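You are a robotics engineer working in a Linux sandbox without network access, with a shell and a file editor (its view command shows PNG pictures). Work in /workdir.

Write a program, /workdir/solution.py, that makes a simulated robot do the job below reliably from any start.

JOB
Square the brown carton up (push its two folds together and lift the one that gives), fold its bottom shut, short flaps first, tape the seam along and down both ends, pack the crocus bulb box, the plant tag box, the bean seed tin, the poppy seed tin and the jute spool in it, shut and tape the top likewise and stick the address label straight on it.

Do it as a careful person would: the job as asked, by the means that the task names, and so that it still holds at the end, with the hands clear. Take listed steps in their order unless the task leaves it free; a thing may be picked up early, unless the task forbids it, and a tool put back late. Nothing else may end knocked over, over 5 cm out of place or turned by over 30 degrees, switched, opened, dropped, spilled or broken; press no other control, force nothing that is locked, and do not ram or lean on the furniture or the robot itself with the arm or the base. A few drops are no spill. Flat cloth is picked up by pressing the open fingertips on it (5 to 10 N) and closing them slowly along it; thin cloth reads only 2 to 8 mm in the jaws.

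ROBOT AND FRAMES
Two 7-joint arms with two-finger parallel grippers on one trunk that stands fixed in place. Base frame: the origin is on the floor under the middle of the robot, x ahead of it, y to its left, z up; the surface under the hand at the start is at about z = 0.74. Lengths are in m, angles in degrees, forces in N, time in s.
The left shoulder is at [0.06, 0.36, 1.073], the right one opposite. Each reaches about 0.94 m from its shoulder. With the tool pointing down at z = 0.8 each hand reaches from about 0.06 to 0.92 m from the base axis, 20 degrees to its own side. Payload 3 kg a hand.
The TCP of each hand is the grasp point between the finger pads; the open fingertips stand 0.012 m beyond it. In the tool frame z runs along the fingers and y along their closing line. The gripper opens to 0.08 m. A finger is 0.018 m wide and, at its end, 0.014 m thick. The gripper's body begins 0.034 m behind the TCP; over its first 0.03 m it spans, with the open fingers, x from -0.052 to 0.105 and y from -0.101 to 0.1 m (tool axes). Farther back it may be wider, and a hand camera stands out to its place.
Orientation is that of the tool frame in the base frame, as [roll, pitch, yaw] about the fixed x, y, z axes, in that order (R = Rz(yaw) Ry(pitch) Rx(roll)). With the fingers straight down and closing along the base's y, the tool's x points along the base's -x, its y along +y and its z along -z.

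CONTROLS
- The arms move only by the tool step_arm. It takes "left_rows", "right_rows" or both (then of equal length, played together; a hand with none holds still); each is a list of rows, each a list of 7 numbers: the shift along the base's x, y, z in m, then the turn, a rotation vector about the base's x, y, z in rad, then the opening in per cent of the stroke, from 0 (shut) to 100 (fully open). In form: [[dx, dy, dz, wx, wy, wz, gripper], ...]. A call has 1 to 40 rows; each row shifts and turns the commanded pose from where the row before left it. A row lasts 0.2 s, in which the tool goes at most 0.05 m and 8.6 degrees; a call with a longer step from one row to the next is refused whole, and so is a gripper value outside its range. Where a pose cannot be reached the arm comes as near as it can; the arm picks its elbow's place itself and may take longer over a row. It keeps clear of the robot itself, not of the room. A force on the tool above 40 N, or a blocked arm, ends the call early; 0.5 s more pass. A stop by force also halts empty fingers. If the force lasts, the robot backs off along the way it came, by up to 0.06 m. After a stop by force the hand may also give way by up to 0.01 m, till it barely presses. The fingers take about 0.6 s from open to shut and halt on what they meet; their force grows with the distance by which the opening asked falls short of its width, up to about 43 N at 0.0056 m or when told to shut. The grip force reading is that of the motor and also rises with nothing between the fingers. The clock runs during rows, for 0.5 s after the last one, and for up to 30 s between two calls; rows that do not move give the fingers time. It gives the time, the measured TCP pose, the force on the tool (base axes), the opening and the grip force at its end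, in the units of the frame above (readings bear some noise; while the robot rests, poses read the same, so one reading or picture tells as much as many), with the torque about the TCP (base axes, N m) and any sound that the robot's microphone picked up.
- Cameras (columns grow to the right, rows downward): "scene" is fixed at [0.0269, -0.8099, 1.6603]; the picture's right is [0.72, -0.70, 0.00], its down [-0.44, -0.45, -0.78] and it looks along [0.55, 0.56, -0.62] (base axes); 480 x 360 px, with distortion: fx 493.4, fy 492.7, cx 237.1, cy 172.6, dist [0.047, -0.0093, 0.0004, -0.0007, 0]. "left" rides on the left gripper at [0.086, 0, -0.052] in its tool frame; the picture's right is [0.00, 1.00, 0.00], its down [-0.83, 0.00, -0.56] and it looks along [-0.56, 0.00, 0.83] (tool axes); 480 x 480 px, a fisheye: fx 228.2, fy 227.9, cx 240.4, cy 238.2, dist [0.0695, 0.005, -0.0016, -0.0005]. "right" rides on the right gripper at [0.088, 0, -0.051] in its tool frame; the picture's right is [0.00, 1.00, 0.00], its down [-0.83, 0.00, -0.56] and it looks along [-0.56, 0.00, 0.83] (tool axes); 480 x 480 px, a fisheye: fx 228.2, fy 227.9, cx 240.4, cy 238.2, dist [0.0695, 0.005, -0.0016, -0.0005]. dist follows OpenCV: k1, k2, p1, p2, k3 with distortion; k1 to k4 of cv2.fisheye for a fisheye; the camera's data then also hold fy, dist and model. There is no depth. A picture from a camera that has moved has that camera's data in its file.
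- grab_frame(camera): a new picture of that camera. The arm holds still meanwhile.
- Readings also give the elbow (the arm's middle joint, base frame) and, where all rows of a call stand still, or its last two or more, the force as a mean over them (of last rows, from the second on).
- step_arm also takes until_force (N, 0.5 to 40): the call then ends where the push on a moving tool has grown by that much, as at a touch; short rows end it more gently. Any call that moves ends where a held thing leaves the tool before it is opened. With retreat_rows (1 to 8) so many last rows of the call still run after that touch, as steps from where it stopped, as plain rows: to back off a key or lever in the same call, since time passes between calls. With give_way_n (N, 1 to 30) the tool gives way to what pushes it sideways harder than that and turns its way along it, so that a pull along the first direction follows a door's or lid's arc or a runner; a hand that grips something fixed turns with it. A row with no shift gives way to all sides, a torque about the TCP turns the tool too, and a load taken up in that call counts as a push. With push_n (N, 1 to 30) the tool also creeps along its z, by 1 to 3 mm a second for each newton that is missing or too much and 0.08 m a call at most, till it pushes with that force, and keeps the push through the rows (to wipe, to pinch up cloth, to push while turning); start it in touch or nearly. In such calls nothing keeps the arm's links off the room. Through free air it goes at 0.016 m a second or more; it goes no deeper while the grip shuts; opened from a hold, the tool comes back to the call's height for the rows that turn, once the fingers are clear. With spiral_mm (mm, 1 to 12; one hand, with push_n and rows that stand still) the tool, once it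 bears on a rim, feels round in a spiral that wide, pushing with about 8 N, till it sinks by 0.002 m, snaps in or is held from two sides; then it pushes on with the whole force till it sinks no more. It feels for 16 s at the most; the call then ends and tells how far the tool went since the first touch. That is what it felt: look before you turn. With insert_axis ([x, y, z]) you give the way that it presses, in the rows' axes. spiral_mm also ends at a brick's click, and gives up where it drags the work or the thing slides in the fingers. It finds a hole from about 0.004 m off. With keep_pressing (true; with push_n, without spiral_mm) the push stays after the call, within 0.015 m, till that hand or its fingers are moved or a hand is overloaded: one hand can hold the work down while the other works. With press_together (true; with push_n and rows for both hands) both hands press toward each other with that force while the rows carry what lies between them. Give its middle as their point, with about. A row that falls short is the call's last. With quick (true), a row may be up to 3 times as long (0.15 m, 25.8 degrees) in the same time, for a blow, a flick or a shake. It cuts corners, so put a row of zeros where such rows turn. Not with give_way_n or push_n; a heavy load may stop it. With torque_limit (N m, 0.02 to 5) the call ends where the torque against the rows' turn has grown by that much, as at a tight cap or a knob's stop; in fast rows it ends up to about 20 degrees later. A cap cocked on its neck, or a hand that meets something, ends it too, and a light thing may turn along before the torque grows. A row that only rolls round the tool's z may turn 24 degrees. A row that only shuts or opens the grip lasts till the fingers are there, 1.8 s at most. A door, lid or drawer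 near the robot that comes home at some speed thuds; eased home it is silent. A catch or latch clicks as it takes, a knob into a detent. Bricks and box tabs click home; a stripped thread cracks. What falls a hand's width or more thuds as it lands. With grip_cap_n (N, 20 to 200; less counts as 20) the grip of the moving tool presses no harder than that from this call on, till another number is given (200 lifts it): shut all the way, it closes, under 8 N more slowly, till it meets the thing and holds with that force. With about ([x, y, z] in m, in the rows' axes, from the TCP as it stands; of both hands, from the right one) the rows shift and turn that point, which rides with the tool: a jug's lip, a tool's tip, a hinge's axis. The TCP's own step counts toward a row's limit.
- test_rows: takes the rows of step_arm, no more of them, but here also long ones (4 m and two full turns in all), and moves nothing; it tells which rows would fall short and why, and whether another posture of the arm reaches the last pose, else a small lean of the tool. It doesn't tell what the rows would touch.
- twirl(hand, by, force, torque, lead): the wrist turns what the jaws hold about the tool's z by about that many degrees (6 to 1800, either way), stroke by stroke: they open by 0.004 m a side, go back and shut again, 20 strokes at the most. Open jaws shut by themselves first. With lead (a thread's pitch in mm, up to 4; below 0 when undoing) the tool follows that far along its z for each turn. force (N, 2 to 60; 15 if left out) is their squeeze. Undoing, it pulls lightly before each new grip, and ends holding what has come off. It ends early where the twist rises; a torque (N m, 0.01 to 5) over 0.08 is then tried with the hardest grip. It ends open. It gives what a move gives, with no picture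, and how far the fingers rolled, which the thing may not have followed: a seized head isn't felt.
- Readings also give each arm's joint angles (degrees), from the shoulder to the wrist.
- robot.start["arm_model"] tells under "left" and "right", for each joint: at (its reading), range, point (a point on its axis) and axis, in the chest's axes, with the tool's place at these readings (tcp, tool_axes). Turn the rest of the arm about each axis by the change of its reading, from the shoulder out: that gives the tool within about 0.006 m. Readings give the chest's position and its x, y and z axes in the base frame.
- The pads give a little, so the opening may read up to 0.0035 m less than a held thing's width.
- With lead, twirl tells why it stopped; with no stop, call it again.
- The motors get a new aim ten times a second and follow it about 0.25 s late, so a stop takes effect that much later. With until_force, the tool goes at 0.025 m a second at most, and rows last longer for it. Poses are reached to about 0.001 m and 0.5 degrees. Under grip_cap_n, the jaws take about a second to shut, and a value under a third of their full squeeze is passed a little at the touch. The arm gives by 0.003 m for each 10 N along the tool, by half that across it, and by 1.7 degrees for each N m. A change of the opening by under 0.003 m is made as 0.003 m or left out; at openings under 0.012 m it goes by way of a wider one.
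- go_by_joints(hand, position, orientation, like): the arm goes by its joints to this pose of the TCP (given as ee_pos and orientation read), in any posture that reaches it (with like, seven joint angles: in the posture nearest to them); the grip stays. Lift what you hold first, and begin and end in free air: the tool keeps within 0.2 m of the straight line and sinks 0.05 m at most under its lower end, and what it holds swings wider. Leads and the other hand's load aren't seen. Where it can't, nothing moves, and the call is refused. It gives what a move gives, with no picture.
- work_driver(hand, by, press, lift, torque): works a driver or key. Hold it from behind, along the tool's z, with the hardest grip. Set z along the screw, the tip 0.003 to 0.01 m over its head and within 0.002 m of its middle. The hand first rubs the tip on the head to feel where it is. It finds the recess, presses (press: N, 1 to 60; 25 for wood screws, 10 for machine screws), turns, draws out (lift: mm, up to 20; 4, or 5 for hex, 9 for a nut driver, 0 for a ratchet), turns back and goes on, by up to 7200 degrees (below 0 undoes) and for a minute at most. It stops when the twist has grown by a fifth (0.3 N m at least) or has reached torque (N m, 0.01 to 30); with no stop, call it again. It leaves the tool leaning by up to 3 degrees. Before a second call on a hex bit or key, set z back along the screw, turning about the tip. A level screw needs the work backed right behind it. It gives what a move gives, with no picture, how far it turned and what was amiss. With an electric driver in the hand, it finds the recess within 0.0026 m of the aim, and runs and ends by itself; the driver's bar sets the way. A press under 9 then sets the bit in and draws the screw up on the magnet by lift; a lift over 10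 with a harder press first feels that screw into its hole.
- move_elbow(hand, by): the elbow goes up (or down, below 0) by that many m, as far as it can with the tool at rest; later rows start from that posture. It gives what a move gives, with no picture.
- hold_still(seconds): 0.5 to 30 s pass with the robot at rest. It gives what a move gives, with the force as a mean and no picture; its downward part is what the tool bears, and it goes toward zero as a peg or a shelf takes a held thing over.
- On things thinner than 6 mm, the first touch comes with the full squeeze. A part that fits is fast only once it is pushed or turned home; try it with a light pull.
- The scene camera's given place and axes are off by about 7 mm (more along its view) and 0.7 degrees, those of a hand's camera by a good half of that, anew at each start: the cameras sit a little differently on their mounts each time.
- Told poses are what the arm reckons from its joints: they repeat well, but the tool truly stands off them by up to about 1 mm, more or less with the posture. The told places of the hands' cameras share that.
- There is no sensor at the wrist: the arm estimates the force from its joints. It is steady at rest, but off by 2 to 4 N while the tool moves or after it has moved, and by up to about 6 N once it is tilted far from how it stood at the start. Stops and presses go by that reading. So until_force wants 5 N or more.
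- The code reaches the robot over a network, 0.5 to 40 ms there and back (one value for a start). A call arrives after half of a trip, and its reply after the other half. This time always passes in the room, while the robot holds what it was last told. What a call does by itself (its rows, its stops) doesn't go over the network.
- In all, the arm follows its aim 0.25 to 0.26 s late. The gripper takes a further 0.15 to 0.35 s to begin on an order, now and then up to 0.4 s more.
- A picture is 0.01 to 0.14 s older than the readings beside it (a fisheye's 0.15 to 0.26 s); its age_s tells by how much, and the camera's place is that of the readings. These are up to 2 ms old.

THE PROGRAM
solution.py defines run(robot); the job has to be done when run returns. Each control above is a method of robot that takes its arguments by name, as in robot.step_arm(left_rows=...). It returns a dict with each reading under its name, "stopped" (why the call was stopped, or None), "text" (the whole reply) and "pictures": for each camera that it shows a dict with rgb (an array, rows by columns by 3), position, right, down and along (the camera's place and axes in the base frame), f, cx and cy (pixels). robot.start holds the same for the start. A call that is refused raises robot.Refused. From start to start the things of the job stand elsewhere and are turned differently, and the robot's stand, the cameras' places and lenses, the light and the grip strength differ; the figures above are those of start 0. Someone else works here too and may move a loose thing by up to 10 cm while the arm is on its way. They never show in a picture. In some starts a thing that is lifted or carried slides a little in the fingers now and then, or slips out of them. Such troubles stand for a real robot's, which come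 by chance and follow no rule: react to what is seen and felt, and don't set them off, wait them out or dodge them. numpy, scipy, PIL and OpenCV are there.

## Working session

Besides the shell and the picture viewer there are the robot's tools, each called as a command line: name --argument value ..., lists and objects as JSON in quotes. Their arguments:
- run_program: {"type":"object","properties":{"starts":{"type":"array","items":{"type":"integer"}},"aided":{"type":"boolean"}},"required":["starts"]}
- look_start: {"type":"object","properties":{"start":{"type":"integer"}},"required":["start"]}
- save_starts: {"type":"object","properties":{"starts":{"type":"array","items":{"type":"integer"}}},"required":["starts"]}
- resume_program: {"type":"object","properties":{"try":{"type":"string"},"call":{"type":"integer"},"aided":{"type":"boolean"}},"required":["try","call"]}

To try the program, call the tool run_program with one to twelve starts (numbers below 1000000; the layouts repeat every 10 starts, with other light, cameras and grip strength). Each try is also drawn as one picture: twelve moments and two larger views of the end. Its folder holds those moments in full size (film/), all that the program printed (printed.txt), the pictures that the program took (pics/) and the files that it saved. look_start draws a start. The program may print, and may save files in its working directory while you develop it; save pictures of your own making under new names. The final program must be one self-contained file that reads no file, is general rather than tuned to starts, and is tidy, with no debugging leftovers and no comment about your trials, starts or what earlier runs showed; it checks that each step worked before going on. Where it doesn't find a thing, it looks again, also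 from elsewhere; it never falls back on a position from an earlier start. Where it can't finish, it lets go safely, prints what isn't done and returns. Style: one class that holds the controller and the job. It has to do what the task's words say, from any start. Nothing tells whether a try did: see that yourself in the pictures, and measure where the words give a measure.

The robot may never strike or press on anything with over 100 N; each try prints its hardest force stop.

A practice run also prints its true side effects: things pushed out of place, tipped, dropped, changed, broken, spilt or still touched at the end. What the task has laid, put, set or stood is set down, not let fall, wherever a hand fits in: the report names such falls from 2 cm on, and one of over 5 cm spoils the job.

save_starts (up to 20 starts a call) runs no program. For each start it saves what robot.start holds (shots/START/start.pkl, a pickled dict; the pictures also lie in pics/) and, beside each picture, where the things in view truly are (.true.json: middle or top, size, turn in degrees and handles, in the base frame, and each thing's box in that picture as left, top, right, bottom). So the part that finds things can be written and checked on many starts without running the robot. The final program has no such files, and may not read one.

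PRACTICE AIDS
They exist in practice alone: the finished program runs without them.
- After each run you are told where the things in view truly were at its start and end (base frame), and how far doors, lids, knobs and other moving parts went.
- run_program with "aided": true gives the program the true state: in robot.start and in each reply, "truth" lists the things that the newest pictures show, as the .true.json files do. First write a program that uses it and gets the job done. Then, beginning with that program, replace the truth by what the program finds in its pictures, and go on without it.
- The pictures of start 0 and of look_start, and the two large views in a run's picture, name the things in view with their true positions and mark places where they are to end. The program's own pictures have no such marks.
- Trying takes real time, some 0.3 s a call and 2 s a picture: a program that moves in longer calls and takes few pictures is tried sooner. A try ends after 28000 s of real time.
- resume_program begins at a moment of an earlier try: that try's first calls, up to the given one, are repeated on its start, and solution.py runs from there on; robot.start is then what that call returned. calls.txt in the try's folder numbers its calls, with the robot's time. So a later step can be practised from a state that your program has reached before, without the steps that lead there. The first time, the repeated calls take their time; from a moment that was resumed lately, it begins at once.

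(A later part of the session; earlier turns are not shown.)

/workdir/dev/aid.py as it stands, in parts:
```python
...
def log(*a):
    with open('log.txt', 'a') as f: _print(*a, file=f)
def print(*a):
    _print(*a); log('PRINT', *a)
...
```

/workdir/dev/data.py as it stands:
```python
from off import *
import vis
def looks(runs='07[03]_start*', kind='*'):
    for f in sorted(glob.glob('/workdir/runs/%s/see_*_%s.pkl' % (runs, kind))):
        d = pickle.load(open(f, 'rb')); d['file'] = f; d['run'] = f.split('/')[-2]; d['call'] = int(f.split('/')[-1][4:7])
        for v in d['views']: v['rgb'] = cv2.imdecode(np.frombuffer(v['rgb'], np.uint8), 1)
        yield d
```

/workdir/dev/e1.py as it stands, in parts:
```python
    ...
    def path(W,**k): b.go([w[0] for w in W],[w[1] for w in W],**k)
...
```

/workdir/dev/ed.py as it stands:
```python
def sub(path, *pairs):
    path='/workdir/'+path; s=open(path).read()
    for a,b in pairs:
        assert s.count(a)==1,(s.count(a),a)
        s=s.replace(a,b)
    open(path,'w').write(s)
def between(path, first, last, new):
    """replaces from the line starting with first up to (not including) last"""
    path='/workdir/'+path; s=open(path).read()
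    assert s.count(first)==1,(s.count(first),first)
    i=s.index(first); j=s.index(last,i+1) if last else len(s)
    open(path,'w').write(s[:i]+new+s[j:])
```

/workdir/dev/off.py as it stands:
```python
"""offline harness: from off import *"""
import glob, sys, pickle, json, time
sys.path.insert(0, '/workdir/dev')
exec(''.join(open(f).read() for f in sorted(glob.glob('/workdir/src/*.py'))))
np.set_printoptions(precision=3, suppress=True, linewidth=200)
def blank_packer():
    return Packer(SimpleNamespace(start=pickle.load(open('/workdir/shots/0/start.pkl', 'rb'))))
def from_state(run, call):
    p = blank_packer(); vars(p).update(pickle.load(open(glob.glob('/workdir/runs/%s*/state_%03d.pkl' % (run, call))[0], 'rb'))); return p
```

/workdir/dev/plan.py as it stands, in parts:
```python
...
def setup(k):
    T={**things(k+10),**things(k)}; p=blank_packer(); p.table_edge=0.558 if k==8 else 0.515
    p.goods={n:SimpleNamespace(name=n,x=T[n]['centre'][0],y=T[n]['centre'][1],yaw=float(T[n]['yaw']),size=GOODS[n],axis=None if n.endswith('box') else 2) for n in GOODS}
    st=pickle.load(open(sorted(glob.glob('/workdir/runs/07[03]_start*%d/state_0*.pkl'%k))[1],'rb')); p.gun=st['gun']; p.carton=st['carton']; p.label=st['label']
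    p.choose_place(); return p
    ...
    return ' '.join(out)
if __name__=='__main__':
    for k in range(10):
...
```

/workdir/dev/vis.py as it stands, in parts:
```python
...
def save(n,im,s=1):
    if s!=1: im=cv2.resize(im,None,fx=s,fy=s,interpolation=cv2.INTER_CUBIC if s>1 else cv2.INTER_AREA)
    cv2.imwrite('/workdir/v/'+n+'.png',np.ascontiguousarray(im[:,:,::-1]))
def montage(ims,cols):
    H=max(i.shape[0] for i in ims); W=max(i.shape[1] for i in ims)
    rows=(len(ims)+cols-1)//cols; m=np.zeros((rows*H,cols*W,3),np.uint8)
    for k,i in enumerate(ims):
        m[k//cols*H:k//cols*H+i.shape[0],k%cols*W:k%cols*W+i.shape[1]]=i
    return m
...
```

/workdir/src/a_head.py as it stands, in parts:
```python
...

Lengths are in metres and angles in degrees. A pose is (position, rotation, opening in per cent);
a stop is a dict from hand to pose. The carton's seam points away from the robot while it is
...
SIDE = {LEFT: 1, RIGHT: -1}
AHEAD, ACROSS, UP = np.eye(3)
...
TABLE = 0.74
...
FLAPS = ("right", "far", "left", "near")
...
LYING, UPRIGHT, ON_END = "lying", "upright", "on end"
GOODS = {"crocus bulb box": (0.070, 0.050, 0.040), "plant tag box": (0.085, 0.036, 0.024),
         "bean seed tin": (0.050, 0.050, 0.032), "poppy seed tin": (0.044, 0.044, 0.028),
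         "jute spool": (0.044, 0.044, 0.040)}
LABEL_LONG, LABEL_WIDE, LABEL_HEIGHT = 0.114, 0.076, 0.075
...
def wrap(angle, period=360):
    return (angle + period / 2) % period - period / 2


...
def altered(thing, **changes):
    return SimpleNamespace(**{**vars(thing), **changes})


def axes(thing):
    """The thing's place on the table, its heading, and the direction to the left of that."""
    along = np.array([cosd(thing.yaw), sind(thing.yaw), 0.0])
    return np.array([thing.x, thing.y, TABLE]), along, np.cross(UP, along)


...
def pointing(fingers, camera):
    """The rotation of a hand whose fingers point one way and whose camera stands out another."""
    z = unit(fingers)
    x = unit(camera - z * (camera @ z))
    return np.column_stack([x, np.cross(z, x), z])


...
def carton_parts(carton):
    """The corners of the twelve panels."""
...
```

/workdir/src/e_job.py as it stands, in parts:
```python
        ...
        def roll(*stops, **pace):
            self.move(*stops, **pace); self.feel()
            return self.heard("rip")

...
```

View /workdir/v/m.png

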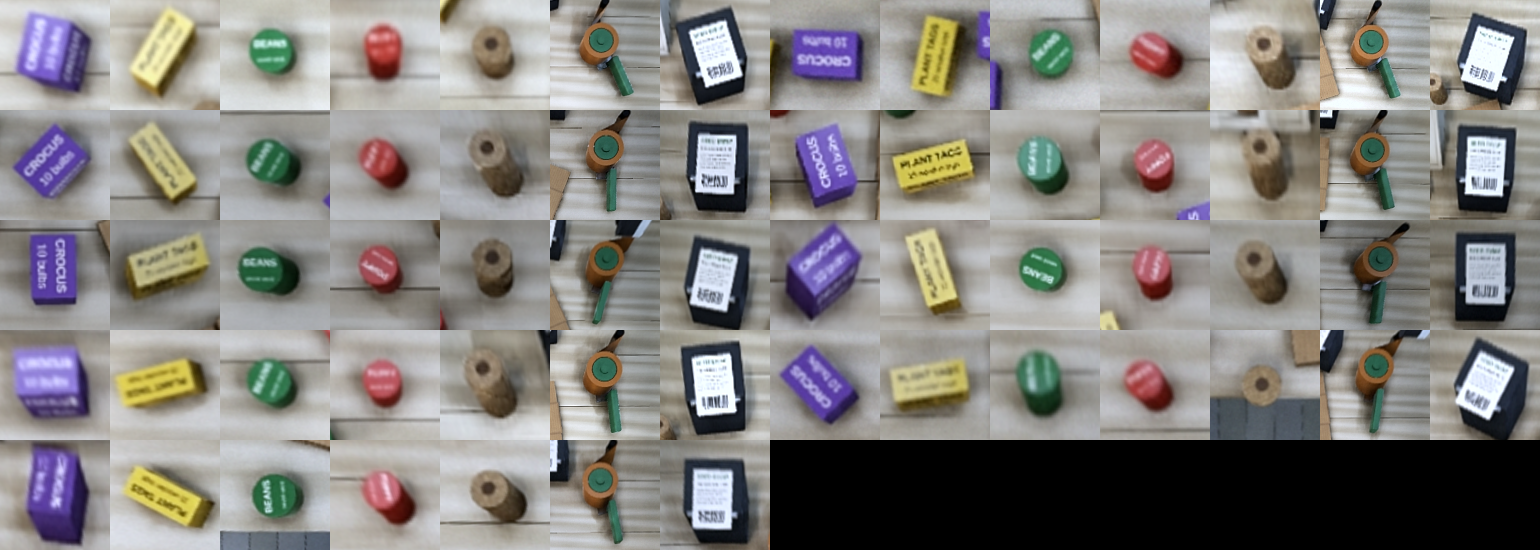

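```bash
cd /workdir; cat > src/b_vision.py <<'E'
# What the cameras see. A view is a hand camera's place, turn, lens and colours, the colours being
# scaled so that the table is white. A frame is a view redrawn as by a pinhole aimed at one thing.

HUES = {"card": (53, 20, 0.19), "jute spool": (53, 20, 0.19), "crocus bulb box": (-72, 35, 0.2),
        "plant tag box": (85, 14, 0.22), "bean seed tin": (155, 25, 0.22),
        "poppy seed tin": (-5, 25, 0.22), "orange": (50, 22, 0.45)}     # hue, leeway, least chroma
FOCAL = 240


def ramp(value, low, high):
    return np.clip((value - low) / (high - low), 0, 1)


def likeness(colours, kind):
    """How much each of these colours is like that kind of thing, from 0 to 1."""
    red, green, blue = np.moveaxis(np.log(colours + 0.035), -1, 0)
    if kind == "gun":
        return np.maximum(likeness(colours, "orange"), likeness(colours, "bean seed tin"))
    if kind == "black":
        return ramp(green, -0.5, -0.8) * ramp(red - blue, 0.1, 0)
    if kind == "white":
        return ramp(green, -0.7, -0.3) * ramp(red - blue, 0.3, 0.15)
    if kind == "floor":
        return ramp(red - blue, -0.06, -0.14)
    hue, leeway, chroma = HUES[kind]
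    off = abs(wrap(np.degrees(np.arctan2(green - blue, red - green)) - hue))
    return ramp(off / leeway, 1.3, 0.7) * ramp(np.hypot(red - green, green - blue) / chroma, 0.7, 1.3)


def mounted(view, mount):
    """The view with its camera shifted and turned a little in its own axes."""
    return altered(view, place=view.place + view.turn @ mount[:3],
                   turn=view.turn @ Rotation.from_rotvec(mount[3:]).as_matrix())


def colours_at(view, points):
    """The colours at a grid of points, and where they are seen, clear of the hand's own fingers."""
    local = (points - view.place) @ view.turn
    radius = np.hypot(local[..., 0], local[..., 1]) + 1e-9
    angle = np.arctan2(radius, local[..., 2])
    bent = angle * np.polyval([*view.dist[::-1], 1], angle ** 2) / radius
    across, down = (local[..., axis] * bent * view.focal[axis] for axis in (0, 1))
    seen = ((np.hypot(across, down) < 245) & (np.maximum(abs(across), -down) < 234) & (down < 125)
            & ((down < 40) | (abs(across) < 62)))
    return cv2.remap(view.colours, np.float32(across + view.centre[0]),
                     np.float32(down + view.centre[1]), cv2.INTER_LINEAR), seen


def share_at(views, points, kind):
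    """The mean likeness at a grid of points, over the views that see each."""
    total = count = 0
    for view in views:
        colours, seen = colours_at(view, points)
        total, count = total + likeness(colours, kind) * seen, count + seen
    return total / np.maximum(count, 1)


def patch(middle, first, second, spacing=0.003):
    """A grid of points over the parallelogram with these two sides."""
    a, b = (np.linspace(-0.5, 0.5, int(np.linalg.norm(side) / spacing) + 2) for side in (first, second))
    return middle + a[:, None, None] * first + b[None, :, None] * second


def framed(view, parts, slack, kind):
    """The frame of these parts with some room round them."""
    corners = np.vstack(parts)
    toward = (corners.min(0) + corners.max(0)) / 2 - view.place
    turn = pointing(toward, view.turn[:, 0])
    local = (corners - view.place) @ turn
    spread = abs(local[:, :2] / np.maximum(local[:, 2:], 0.02)).max() + slack / np.linalg.norm(toward)
    half = int(FOCAL * min(spread, 1.5)) + 12
    rays = patch(turn[:, 2] * FOCAL, 2 * half * turn[:, 1], 2 * half * turn[:, 0], 1.0001)
    colours, seen = colours_at(view, view.place + rays)
    like = cv2.morphologyEx(np.float32(likeness(colours, kind)), cv2.MORPH_CLOSE, np.ones((3, 3)))
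    step = half // 70 + 1
    return SimpleNamespace(view=view, turn=turn, half=half, colours=colours, seen=seen, like=like,
                           step=step, votes=((2 * like - 1) * seen)[::step, ::step])


def pixels(frame, points):
    local = (points - frame.view.place) @ frame.turn
    return FOCAL * local[:, :2] / np.maximum(local[:, 2:], 0.02) + frame.half


def silhouette(frame, parts, step=1):
    mask = np.zeros(frame.like[::step, ::step].shape, np.uint8)
    spots = np.int32(np.round(pixels(frame, np.vstack(parts)) * 16 / step))
    for part in np.split(spots, np.cumsum([len(part) for part in parts])[:-1]):
        cv2.fillConvexPoly(mask, cv2.convexHull(part), 1, shift=4)
    return mask


def overlap(frames, parts):
    """Pixels of the right colour that the parts cover, less those of the wrong one."""
    return sum(frame.step ** 2 * frame.votes[silhouette(frame, parts, frame.step) > 0].sum()
               for frame in frames)


def outline(frame, parts):
    """Spots along the silhouette, their outward normals, and the two corners that each is between."""
    corners, mask = pixels(frame, np.vstack(parts)), silhouette(frame, parts)
    starts = np.cumsum([0] + [len(part) for part in parts])
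    hulls = [first + cv2.convexHull(np.float32(corners[first:last]), returnPoints=False).ravel()
             for first, last in zip(starts, starts[1:])]
    ends = np.vstack([np.column_stack([hull, np.roll(hull, -1)]) for hull in hulls])
    counts = np.int32(np.minimum(np.linalg.norm(corners[ends[:, 1]] - corners[ends[:, 0]], axis=1), 999) / 3 + 0.6)
    shares = np.concatenate([(np.arange(count) + 0.5) / max(count, 1) for count in counts])[:, None]
    ends = np.repeat(ends, counts, 0)
    ways = corners[ends[:, 1]] - corners[ends[:, 0]]
    spots = corners[ends[:, 0]] + shares * ways
    normals = ways[:, ::-1] * (1, -1) / np.linalg.norm(ways, axis=1, keepdims=True)
    beyond = np.int32(np.round(spots + 1.6 * normals))
    keep = np.all((beyond > 0) & (beyond < len(mask)), 1)
    keep[keep] = mask[beyond[keep, 1], beyond[keep, 0]] == 0
    return spots[keep], normals[keep], ends[keep]


def edges_near(frame, parts, reach):
    """Where the thing's colour ends near the parts' outline: rays in the camera's axes, the corners
    that each should pass between, and the number of spots that were in sight."""
    spots, normals, ends = outline(frame, parts)
    offsets = np.arange(-reach - 4, reach + 5)
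    lines = np.float32(spots[:, None] + offsets[:, None] * normals[:, None])
    if not len(lines):
        return np.zeros((0, 3)), ends, 0
    like, colours, seen = (cv2.remap(np.float32(image), lines, None, cv2.INTER_LINEAR)
                           for image in (frame.like, frame.colours, frame.seen))
    falls = cv2.filter2D(like, -1, np.array([[1, 1, 1, 0, -1, -1, -1]]) / 3)[:, 4:-4]
    best = np.argmax(falls - 0.2 * abs(offsets[4:-4]) / reach, 1)
    rows = np.arange(len(best))[:, None]
    around = colours[rows, best[:, None] + np.arange(9)]
    inner, outer = around[:, :2].mean(1, keepdims=True), around[:, -2:].mean(1, keepdims=True)
    inside = np.sum((around - outer) * (inner - outer), 2) / (np.sum((inner - outer) ** 2, 2) + 1e-6)
    spots = spots + normals * (best - reach - 2.5 + np.clip(inside[:, 2:-2], 0, 1).sum(1))[:, None]
    in_sight = seen.min(1) > 0.99
    found = in_sight & (falls.max(1) > 0.4)
    rays = np.column_stack([spots - frame.half, np.full(len(spots), FOCAL)])[found]
    rays /= np.linalg.norm(rays, axis=1, keepdims=True)
    return rays @ frame.turn.T @ frame.view.turn, ends[found], in_sight.sum()


def misses(view, corners, rays, ends):
    """By how many pixels the rays pass the edges between those corners."""
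    local = (corners - view.place) @ view.turn
    normals = np.cross(local[ends[:, 0]], local[ends[:, 1]])
    return FOCAL * np.sum(normals * rays, 1) / np.linalg.norm(normals, axis=1)


def grain(key):
    """The change of a thing's figure that moves its outline by about a pixel."""
    return 0.0015 if key in ("x", "y") else 1.0


def rough_fit(frames, model, guess, keys, strides):
    """Steps the figures with these keys till the model covers the most of the thing's colour."""
    def merit(thing):
        return overlap(frames, model(thing)) - sum(
            8 * abs(getattr(thing, key) - getattr(guess, key)) for key in keys if key in FLAPS)

    best, most = guess, merit(guess)
    for stride in strides:
        for _ in range(8):
            before = best
            for key, sign in itertools.product(keys, (1, -1)):
                trial = altered(best, **{key: getattr(best, key) + sign * stride * grain(key)})
                if (value := merit(trial)) > most:
                    best, most = trial, value
            if best is before:
                break
    return altered(best, cover=most)


def fine_fit(frames, model, thing, keys):
    """Lays the model's outline on the edges seen. Its match is the share that lies on one."""
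    for reach in (8, 4, 3):
        edges = [edges_near(frame, model(thing), reach) for frame in frames]

        def changed(by):
            return altered(thing, **{key: getattr(thing, key) + step * grain(key)
                                     for key, step in zip(keys, by)})

        def errors(by):
            corners = np.vstack(model(changed(by)))
            return np.concatenate([misses(frame.view, corners, rays, ends)
                                   for frame, (rays, ends, _) in zip(frames, edges)] + [0.3 * by])

        fit = least_squares(errors, np.zeros(len(keys)), loss="cauchy", f_scale=reach / 4,
                            diff_step=1e-3, max_nfev=8)
        thing = changed(fit.x)
    hits = np.sum(abs(fit.fun[:-len(keys)]) < 1.5)
    return altered(thing, match=hits / max(20, sum(count for _, _, count in edges)))


def fitted(views, kind, model, guesses, keys, slack):
    """The best fit of a model to the views, starting from each of these guesses."""
    frames = [framed(view, sum(map(model, guesses), []), slack, kind) for view in views]
    strides = [stride for stride in (24, 12, 6, 3) if stride * grain("x") <= slack]
    rough = sorted((rough_fit(frames, model, guess, keys, strides) for guess in guesses),
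                   key=lambda thing: -thing.cover)
    return max((fine_fit(frames, model, thing, keys) for thing in rough[:3]),
               key=lambda thing: thing.match)


def blobs(views, kind, height, size, but=()):
    """Places on the table where that colour shows at that height, away from the parts named."""
    points = patch(np.array([0.77, -0.14, TABLE + height]), AHEAD * 0.6, ACROSS * 1.3, 0.004)
    score = cv2.blur(share_at(views, points, kind), (round(size / 0.004),) * 2)
    for part in but:
        hull = cv2.convexHull(np.int32((part[:, 1::-1] - points[0, 0, 1::-1]) / 0.004))
        cv2.fillConvexPoly(score, hull, 0)
    while score.max() > 0.35:
        place = points[np.unravel_index(score.argmax(), score.shape)]
        yield SimpleNamespace(x=place[0], y=place[1], yaw=0.0)
        score[np.linalg.norm(points - place, axis=2) < size + 0.01] = 0


def calibration(views, blank):
    """How each camera sits off its told place, from the flat carton's outline in several views."""
    by = np.zeros(15)

    def state(by):
        mounts = dict(zip(SIDE, by[3:].reshape(2, 6) * np.repeat([0.004, 0.007], 3)))
        return mounts, altered(blank, x=blank.x + by[0] / 100, y=blank.y + by[1] / 100, yaw=blank.yaw + by[2])

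    for reach in (12, 6, 3):
        mounts, parts = state(by)[0], carton_parts(state(by)[1])
        edges = [edges_near(framed(mounted(view, mounts[view.hand]), parts, 0.02, "card"), parts, reach)
                 for view in views]

        def errors(by):
            mounts, corners = state(by)[0], np.vstack(carton_parts(state(by)[1]))
            return np.concatenate([misses(mounted(view, mounts[view.hand]), corners, rays, ends)
                                   for view, (rays, ends, _) in zip(views, edges)] + [by[3:]])

        by = least_squares(errors, by, loss="soft_l1", f_scale=reach / 4, max_nfev=12).x
    return state(by)


E
cat > dev/t1.py <<'E'
from data import *
def view_of(pic, hand, cast=None):
    v = SimpleNamespace(hand=hand, place=pic['position'], turn=np.column_stack([pic['right'], pic['down'], pic['along']]), dist=pic['dist'], focal=(pic['f'], pic['fy']), centre=(pic['cx'], pic['cy']), colours=cv2.GaussianBlur(np.float32(pic['rgb']), (0, 0), 0.6))
    v.turn = Rotation.from_matrix(v.turn).as_matrix()
    if cast is None:
        c, seen = colours_at(v, patch(np.array([0.72, -0.1, TABLE]), AHEAD * 0.28, ACROSS * 1.0, 0.01)); c = c[seen]; m = np.median(c[c[:, 2] > np.percentile(c[:, 2], 60)], 0); cast = m / m[1]
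    v.colours = v.colours / np.float32(cast * np.percentile(v.colours[40:340, 60:420, 1], 90))
    v.cast = cast
    return v
def calib(run):
    a = next(looks(run, 'all')); V = [view_of(p, h) for p, h in zip(a['views'][:2], SIDE)]; casts = {v.hand: v.cast for v in V}
    V += [view_of(p, h, casts[h]) for p, h in zip(a['views'][2:], SIDE)]
    g = next(blobs(V, 'card', 0.005, 0.22)); blank = SimpleNamespace(x=g.x, y=g.y, yaw=-90.0, shear=2.0, stance=LYING, taped=False, **dict.fromkeys(FLAPS, 0.0))
    b = fitted(V, 'card', carton_parts, [blank], ('x', 'y', 'yaw'), 0.1)
    mounts, b2 = calibration(V, b)
    return a, [mounted(v, mounts[v.hand]) for v in V], mounts, casts, b, b2
def err(c, t, keys):
    return ' '.join('%.1f' % ((getattr(c, k) - getattr(t, k)) * (1000 if k in 'xy' else 1)) for k in keys)
def draw(views, parts, kind='card', size=400):
    ims = []
    for v in views:
        f = framed(v, parts, 0.03, kind); im = np.uint8(np.clip(f.colours * 200 * (0.6 + 0.4 * f.seen[..., None]), 0, 255)); k = size / len(im); im = cv2.resize(im, None, fx=k, fy=k, interpolation=cv2.INTER_CUBIC)
        for s in outline(f, parts)[0]: cv2.circle(im, tuple(np.int32(((s + 0.5) * k - 0.5) * 4).tolist()), 3, (0, 255, 255), -1, shift=2)
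        ims.append(im)
    return ims
RUNS = [r.split('/')[-1] for r in sorted(glob.glob('/workdir/runs/07[03]_start*'))]
if __name__ == '__main__':
    C = {}
    for run in RUNS:
        t = time.time(); a, V, mounts, casts, b, b2 = calib(run); C[run] = mounts, casts
        b3 = fitted(V, 'card', carton_parts, [b2], ('x', 'y', 'yaw'), 0.01)
        print(run[4:], err(b, a['carton'], ('x', 'y', 'yaw')), 'm%.2f' % b.match, '->', err(b2, a['carton'], ('x', 'y', 'yaw')), 'm%.2f' % b3.match, [np.round(m * np.repeat([1000, 57.3], 3), 1).tolist() for m in mounts.values()], '%.1fs' % (time.time() - t))
    pickle.dump(C, open('calib.pkl', 'wb'))
E
cd dev; python3 t1.py
```

```text
start1 -1.8 2.1 0.3 m0.58 -> -0.2 1.8 -0.2 m0.77 [[2.4, -3.1, 8.1, -0.5, -0.1, -0.5], [0.3, -3.5, 6.6, 0.1, 0.1, 0.2]] 0.5s
start10 1.8 1.5 0.1 m0.67 -> -0.3 0.4 -0.3 m0.80 [[9.8, -9.4, 3.7, -0.8, -1.4, -0.2], [-2.6, -12.9, 0.3, -1.1, 0.2, 0.1]] 0.5s
start12 -1.7 1.1 -0.4 m0.42 -> -0.6 1.9 -0.5 m0.74 [[7.1, -12.6, 10.8, -1.0, -0.1, 0.1], [-3.0, -0.6, -5.8, -0.4, 0.8, -0.0]] 0.5s
start13 2.3 -0.5 0.2 m0.67 -> -0.0 0.9 0.8 m0.77 [[0.5, -1.5, -2.8, 0.2, -0.1, -1.0], [-2.7, -15.1, 2.2, -1.7, 0.9, 0.0]] 0.6s
start14 -1.2 1.3 -0.9 m0.62 -> -0.3 1.4 -0.7 m0.69 [[2.9, 0.9, 10.7, -0.1, -0.1, -0.5], [0.8, 5.4, -1.2, 0.6, -0.1, -0.0]] 0.5s
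start15 -3.6 0.4 -0.3 m0.50 -> -2.0 1.6 -0.7 m0.72 [[1.8, -12.3, 7.5, -0.5, -0.5, 0.1], [-4.3, 0.1, -5.3, -0.2, 0.1, 0.3]] 0.6s
start16 2.4 0.6 -0.8 m0.56 -> -0.8 2.1 -0.6 m0.80 [[-3.5, -5.1, -2.4, -0.3, -0.2, 0.4], [-3.4, -2.9, 8.7, -0.2, 0.4, 0.2]] 0.6s
start17 -0.2 -2.1 -0.4 m0.61 -> -0.0 0.6 -0.5 m0.83 [[2.8, -8.1, 6.4, -0.7, -0.6, -0.5], [-8.4, -7.9, 9.3, -1.1, 0.7, 0.3]] 0.6s
start18 -0.8 2.0 -0.0 m0.62 -> -1.9 0.7 -0.4 m0.73 [[3.4, -0.5, 7.4, -0.1, -0.7, -0.1], [1.0, -1.1, -1.3, 0.1, -0.2, 0.5]] 0.6s
start19 -4.5 -1.9 -0.0 m0.56 -> -1.7 -0.1 -0.5 m0.78 [[5.3, -1.7, 4.2, -0.3, -0.4, 0.3], [-2.0, -15.7, 16.2, -2.3, 0.2, 0.9]] 0.6s
```

```bash
cd /workdir/dev; python3 - <<'E'
from t1 import *
a,V,m,c,b,b2=calib('073_start19'); vis.save('m',vis.montage(draw(V,carton_parts(b2),size=700),2))
E
```

```text
(no output)
```

View /workdir/v/m.png

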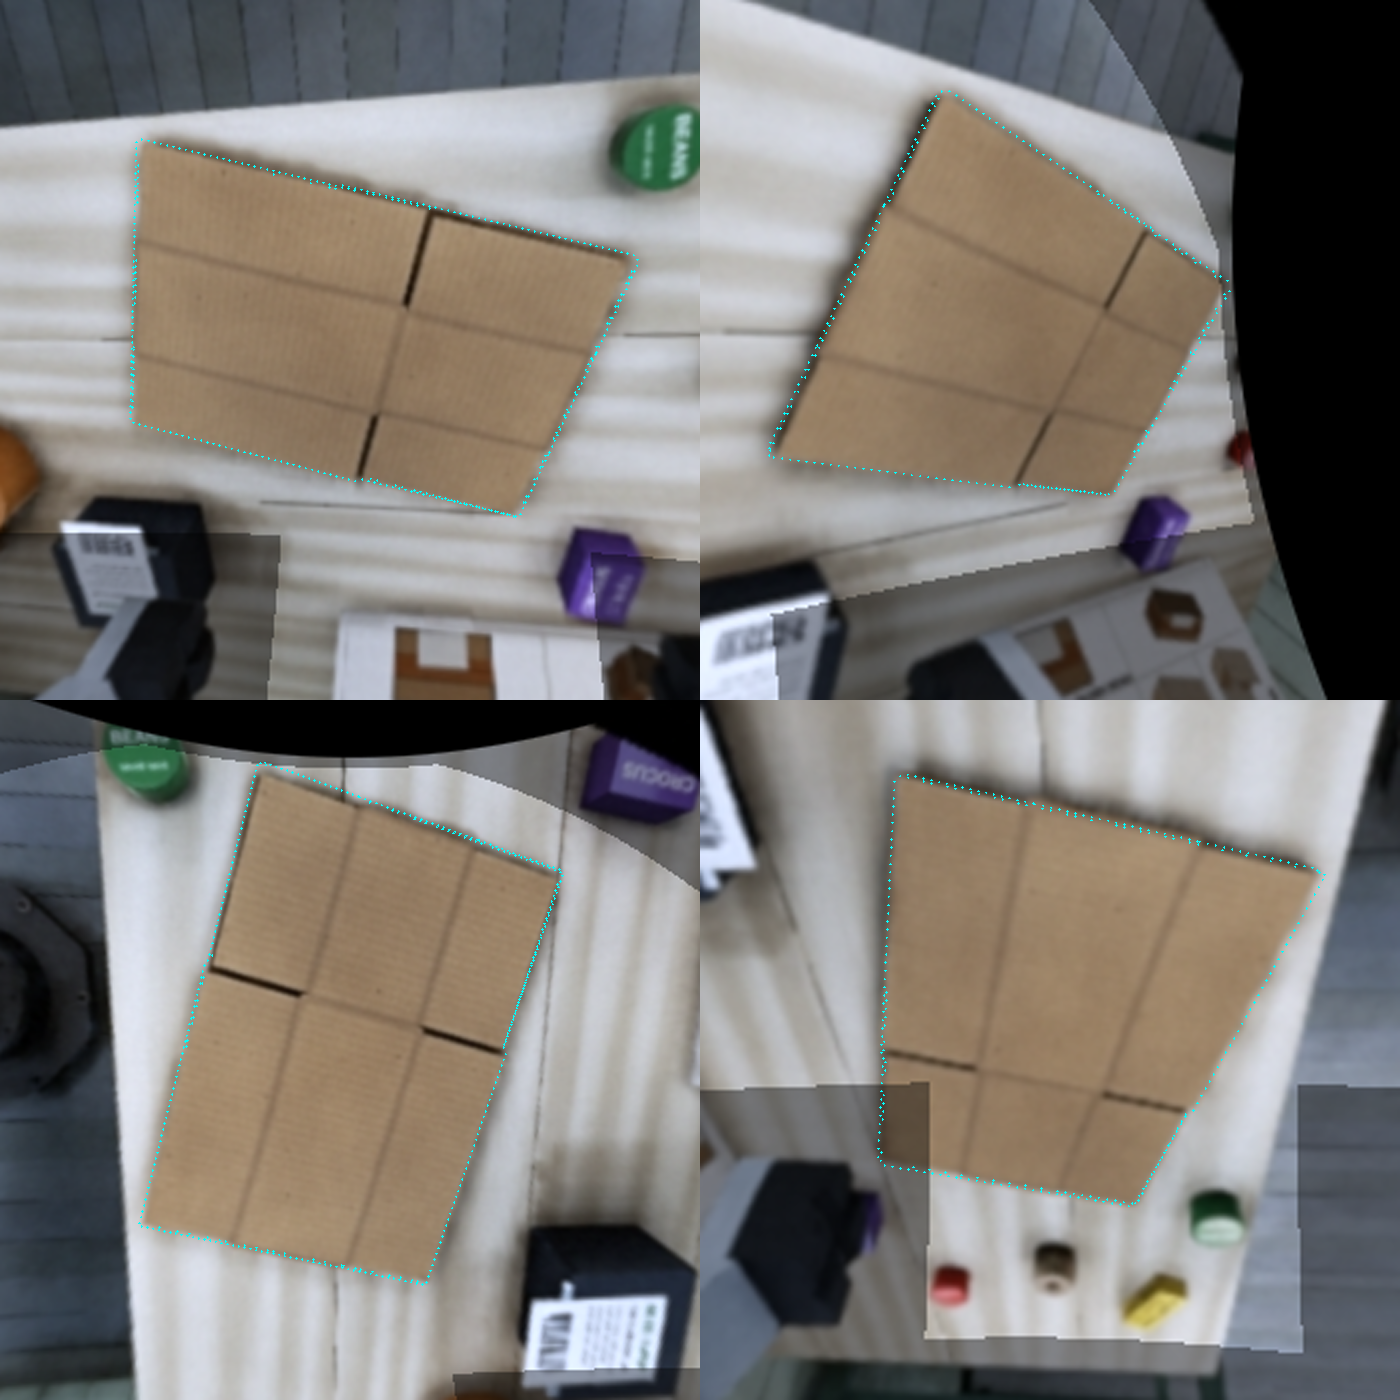

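```bash
cd /workdir; sed -i 's/for view, (rays, ends, _) in zip(views, edges)\] + \[by\[3:\]\])/for view, (rays, ends, _) in zip(views, edges)] + [PRIOR * by[3:]])/; s/^FOCAL = 240/FOCAL, PRIOR = 240, 1/; s/loss="soft_l1", f_scale=reach \/ 4, max_nfev=12/max_nfev=12/' src/b_vision.py; python3 - <<'E'
import sys; sys.path.insert(0,'/workdir/dev')
from ed import *
sub('src/b_vision.py',('''np.concatenate([misses(mounted(view, mounts[view.hand]), corners, rays, ends)
''','''np.concatenate([np.arcsinh(misses(mounted(view, mounts[view.hand]), corners, rays, ends))
'''))
E
cat > dev/t2.py <<'E'
from t1 import *
import off
def keys_of(g):
    if g.stance == LYING: return ('x', 'y', 'yaw') + ('shear',) * (g.shear > 10)
    if g.stance == ON_END: return ('x', 'y', 'yaw')
    return ('x', 'y', 'yaw') + ('shear',) * (not g.taped) + tuple(n for n in FLAPS if getattr(g, n) < 75)
def test(runs, verbose=False, lim=99):
    E = []
    for run in runs:
        a, V, mounts, casts, b, b2 = calib(run)
        if verbose: print(run, [np.round(m * np.repeat([1000, 57.3], 3), 1).tolist() for m in mounts.values()])
        for d in list(looks(run, 'carton'))[:lim]:
            W = [mounted(view_of(p, h, casts[h]), mounts[h]) for p, h in zip(d['views'], SIDE)]; g, t = d['guess'], d['carton']; K = keys_of(g)
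            c = fitted(W, 'card', carton_parts, [g], K, 0.03)
            e = [(getattr(c, k) - getattr(t, k)) * (1000 if k in 'xy' else 1) if k in K else np.nan for k in ('x', 'y', 'yaw', 'shear', *FLAPS)]
            E.append((run, d['call'], g, c, np.array(e + [c.match])))
    return E
def summary(E):
    e = np.array([x[-1] for x in E]); print('  mean', np.nanmean(e, 0).round(1), '\n  rms ', np.sqrt(np.nanmean(e ** 2, 0)).round(1), '\n  max ', np.nanmax(abs(e), 0).round(1), 'min match %.2f' % e[:, -1].min())
if __name__ == '__main__':
    for p in (1, 5, 15, 1000):
        off.PRIOR = p; t = time.time(); E = test(RUNS[2:10:2], lim=10); print(p, '%.1fs each' % ((time.time() - t) / len(E))); summary(E)
E
cd dev; python3 t2.py
```

```text
1 0.2s each
  mean [ 0.9  0.3 -0.6 -0.1  6.5  5.9 11.9 10.2  0.6] 
  rms  [ 1.6  1.7  0.8  0.8  9.9  8.7 20.8 21.1  0.6] 
  max  [ 3.9  4.1  1.7  1.7 27.3 20.8 48.  62.6  0.8] min match 0.45
5 0.2s each
  mean [ 0.5  0.6 -0.5 -0.2  5.3  2.1 12.8 15.3  0.7] 
  rms  [ 1.   1.3  0.7  0.7  8.4  2.5 22.2 25.5  0.7] 
  max  [ 3.4  2.7  1.3  1.4 18.1  4.5 49.4 69.1  0.9] min match 0.48
15 0.2s each
  mean [ 0.3  1.1 -0.4 -0.1  4.2 -0.1  7.9 15.4  0.6] 
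  rms  [ 1.2  1.6  0.7  1.2  8.7  2.7 16.7 25.8  0.6] 
  max  [ 2.3  4.5  2.2  2.4 19.1  5.7 45.1 66.2  0.9] min match 0.42
1000 0.2s each
  mean [-0.1  1.2 -0.   0.1  3.3 -1.1  9.3 19.8  0.6] 
  rms  [ 2.2  2.4  1.1  2.3  9.1  3.3 19.8 30.   0.6] 
  max  [ 5.3  6.5  4.9  4.6 19.1  6.  52.3 78.1  0.8] min match 0.34
```

```bash
cd /workdir; sed -i 's/^FOCAL, PRIOR = 240, 1/FOCAL, PRIOR = 240, 5/' src/b_vision.py; cd dev; python3 - <<'E'
from t2 import *
run='073_start18'
E=test([run],True); a,V,mounts,casts,b,b2=calib(run); D={d['call']:d for d in looks(run,'carton')}; ims=[]
for r,call,g,c,e in E:
    if call<175 or call>289: print(call,e.round(1),[round(getattr(D[call]['carton'],k)) for k in FLAPS])
    if call in (36,59,83,92,167,174):
        W=[mounted(view_of(p,h,casts[h]),mounts[h]) for p,h in zip(D[call]['views'],SIDE)]; ims+=draw(W,carton_parts(c),size=380)
vis.save('m',vis.montage(ims,4))
E
```

```text
073_start18 [[-0.5, -0.4, 6.3, -0.0, -0.2, -0.1], [0.2, -0.6, -1.1, 0.1, -0.0, 0.1]]
16 [ 0.   2.  -0.3  nan  nan  nan  nan  nan  0.7] [0, 0, 0, 0]
26 [-0.2  0.4  0.1  0.   nan  nan  nan  nan  0.7] [0, 0, 0, 0]
36 [ 2.  -2.7  0.1 -0.1 17.8  3.3  1.1  1.1  0.5] [0, 0, -1, 0]
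59 [ 0.6  0.8  0.9 -0.   2.3  1.7 45.5  1.4  0.5] [-34, 0, -34, 0]
69 [-0.5 -0.  -0.9  1.3  2.1  nan 41.9  nan  0.6] [-34, 89, -34, 91]
83 [ 1.1 -0.2 -1.2 -0.6  1.7  nan -0.8  nan  0.7] [-1, 89, -2, 91]
92 [ 0.8 -0.4 -1.2 -0.6 17.4  nan 15.8  nan  0.7] [53, 89, 53, 91]
143 [ 1.4  0.9 -1.3 -1.2  nan  nan  nan  nan  0.9] [90, 91, 90, 91]
155 [ 1.1 -1.2 -0.9  nan  nan  nan  nan  nan  0.8] [1, 0, 1, 1]
167 [ 1.8 -0.9 -0.7  nan  2.9  2.6  1.2  2.6  0.8] [1, 0, 1, 1]
174 [ 4.2 -1.9  0.2  nan  1.6  4.4 -0.3 33.7  0.5] [-66, 0, -66, 1]
290 [ 1.1  0.9  1.3  nan -0.1  1.1 -1.6  0.7  0.6] [-66, 1, -66, 1]
300 [24.3 31.3  0.1  nan 19.3  nan 41.   nan  0.5] [-66, 85, -66, 89]
314 [ 2.5 -0.6 -0.1  nan  1.   nan -0.8  nan  0.7] [-12, 85, -12, 88]
323 [ 2.8 -1.1 -0.2  nan  2.4  nan  0.   nan  0.8] [37, 86, 37, 89]
373 [1.4 0.4 0.1 nan nan nan nan nan 0.8] [90, 90, 90, 90]
390 [ 1.  -0.7 -0.2  nan  nan  nan  nan  nan  0.8] [90, 90, 90, 90]
415 [ 1.2 -0.2 -0.3  nan  nan  nan  nan  nan  0.8] [90, 90, 90, 90]
431 [ 1.3 -0.4 -0.4  nan  nan  nan  nan  nan  0.8] [90, 90, 90, 90]
```

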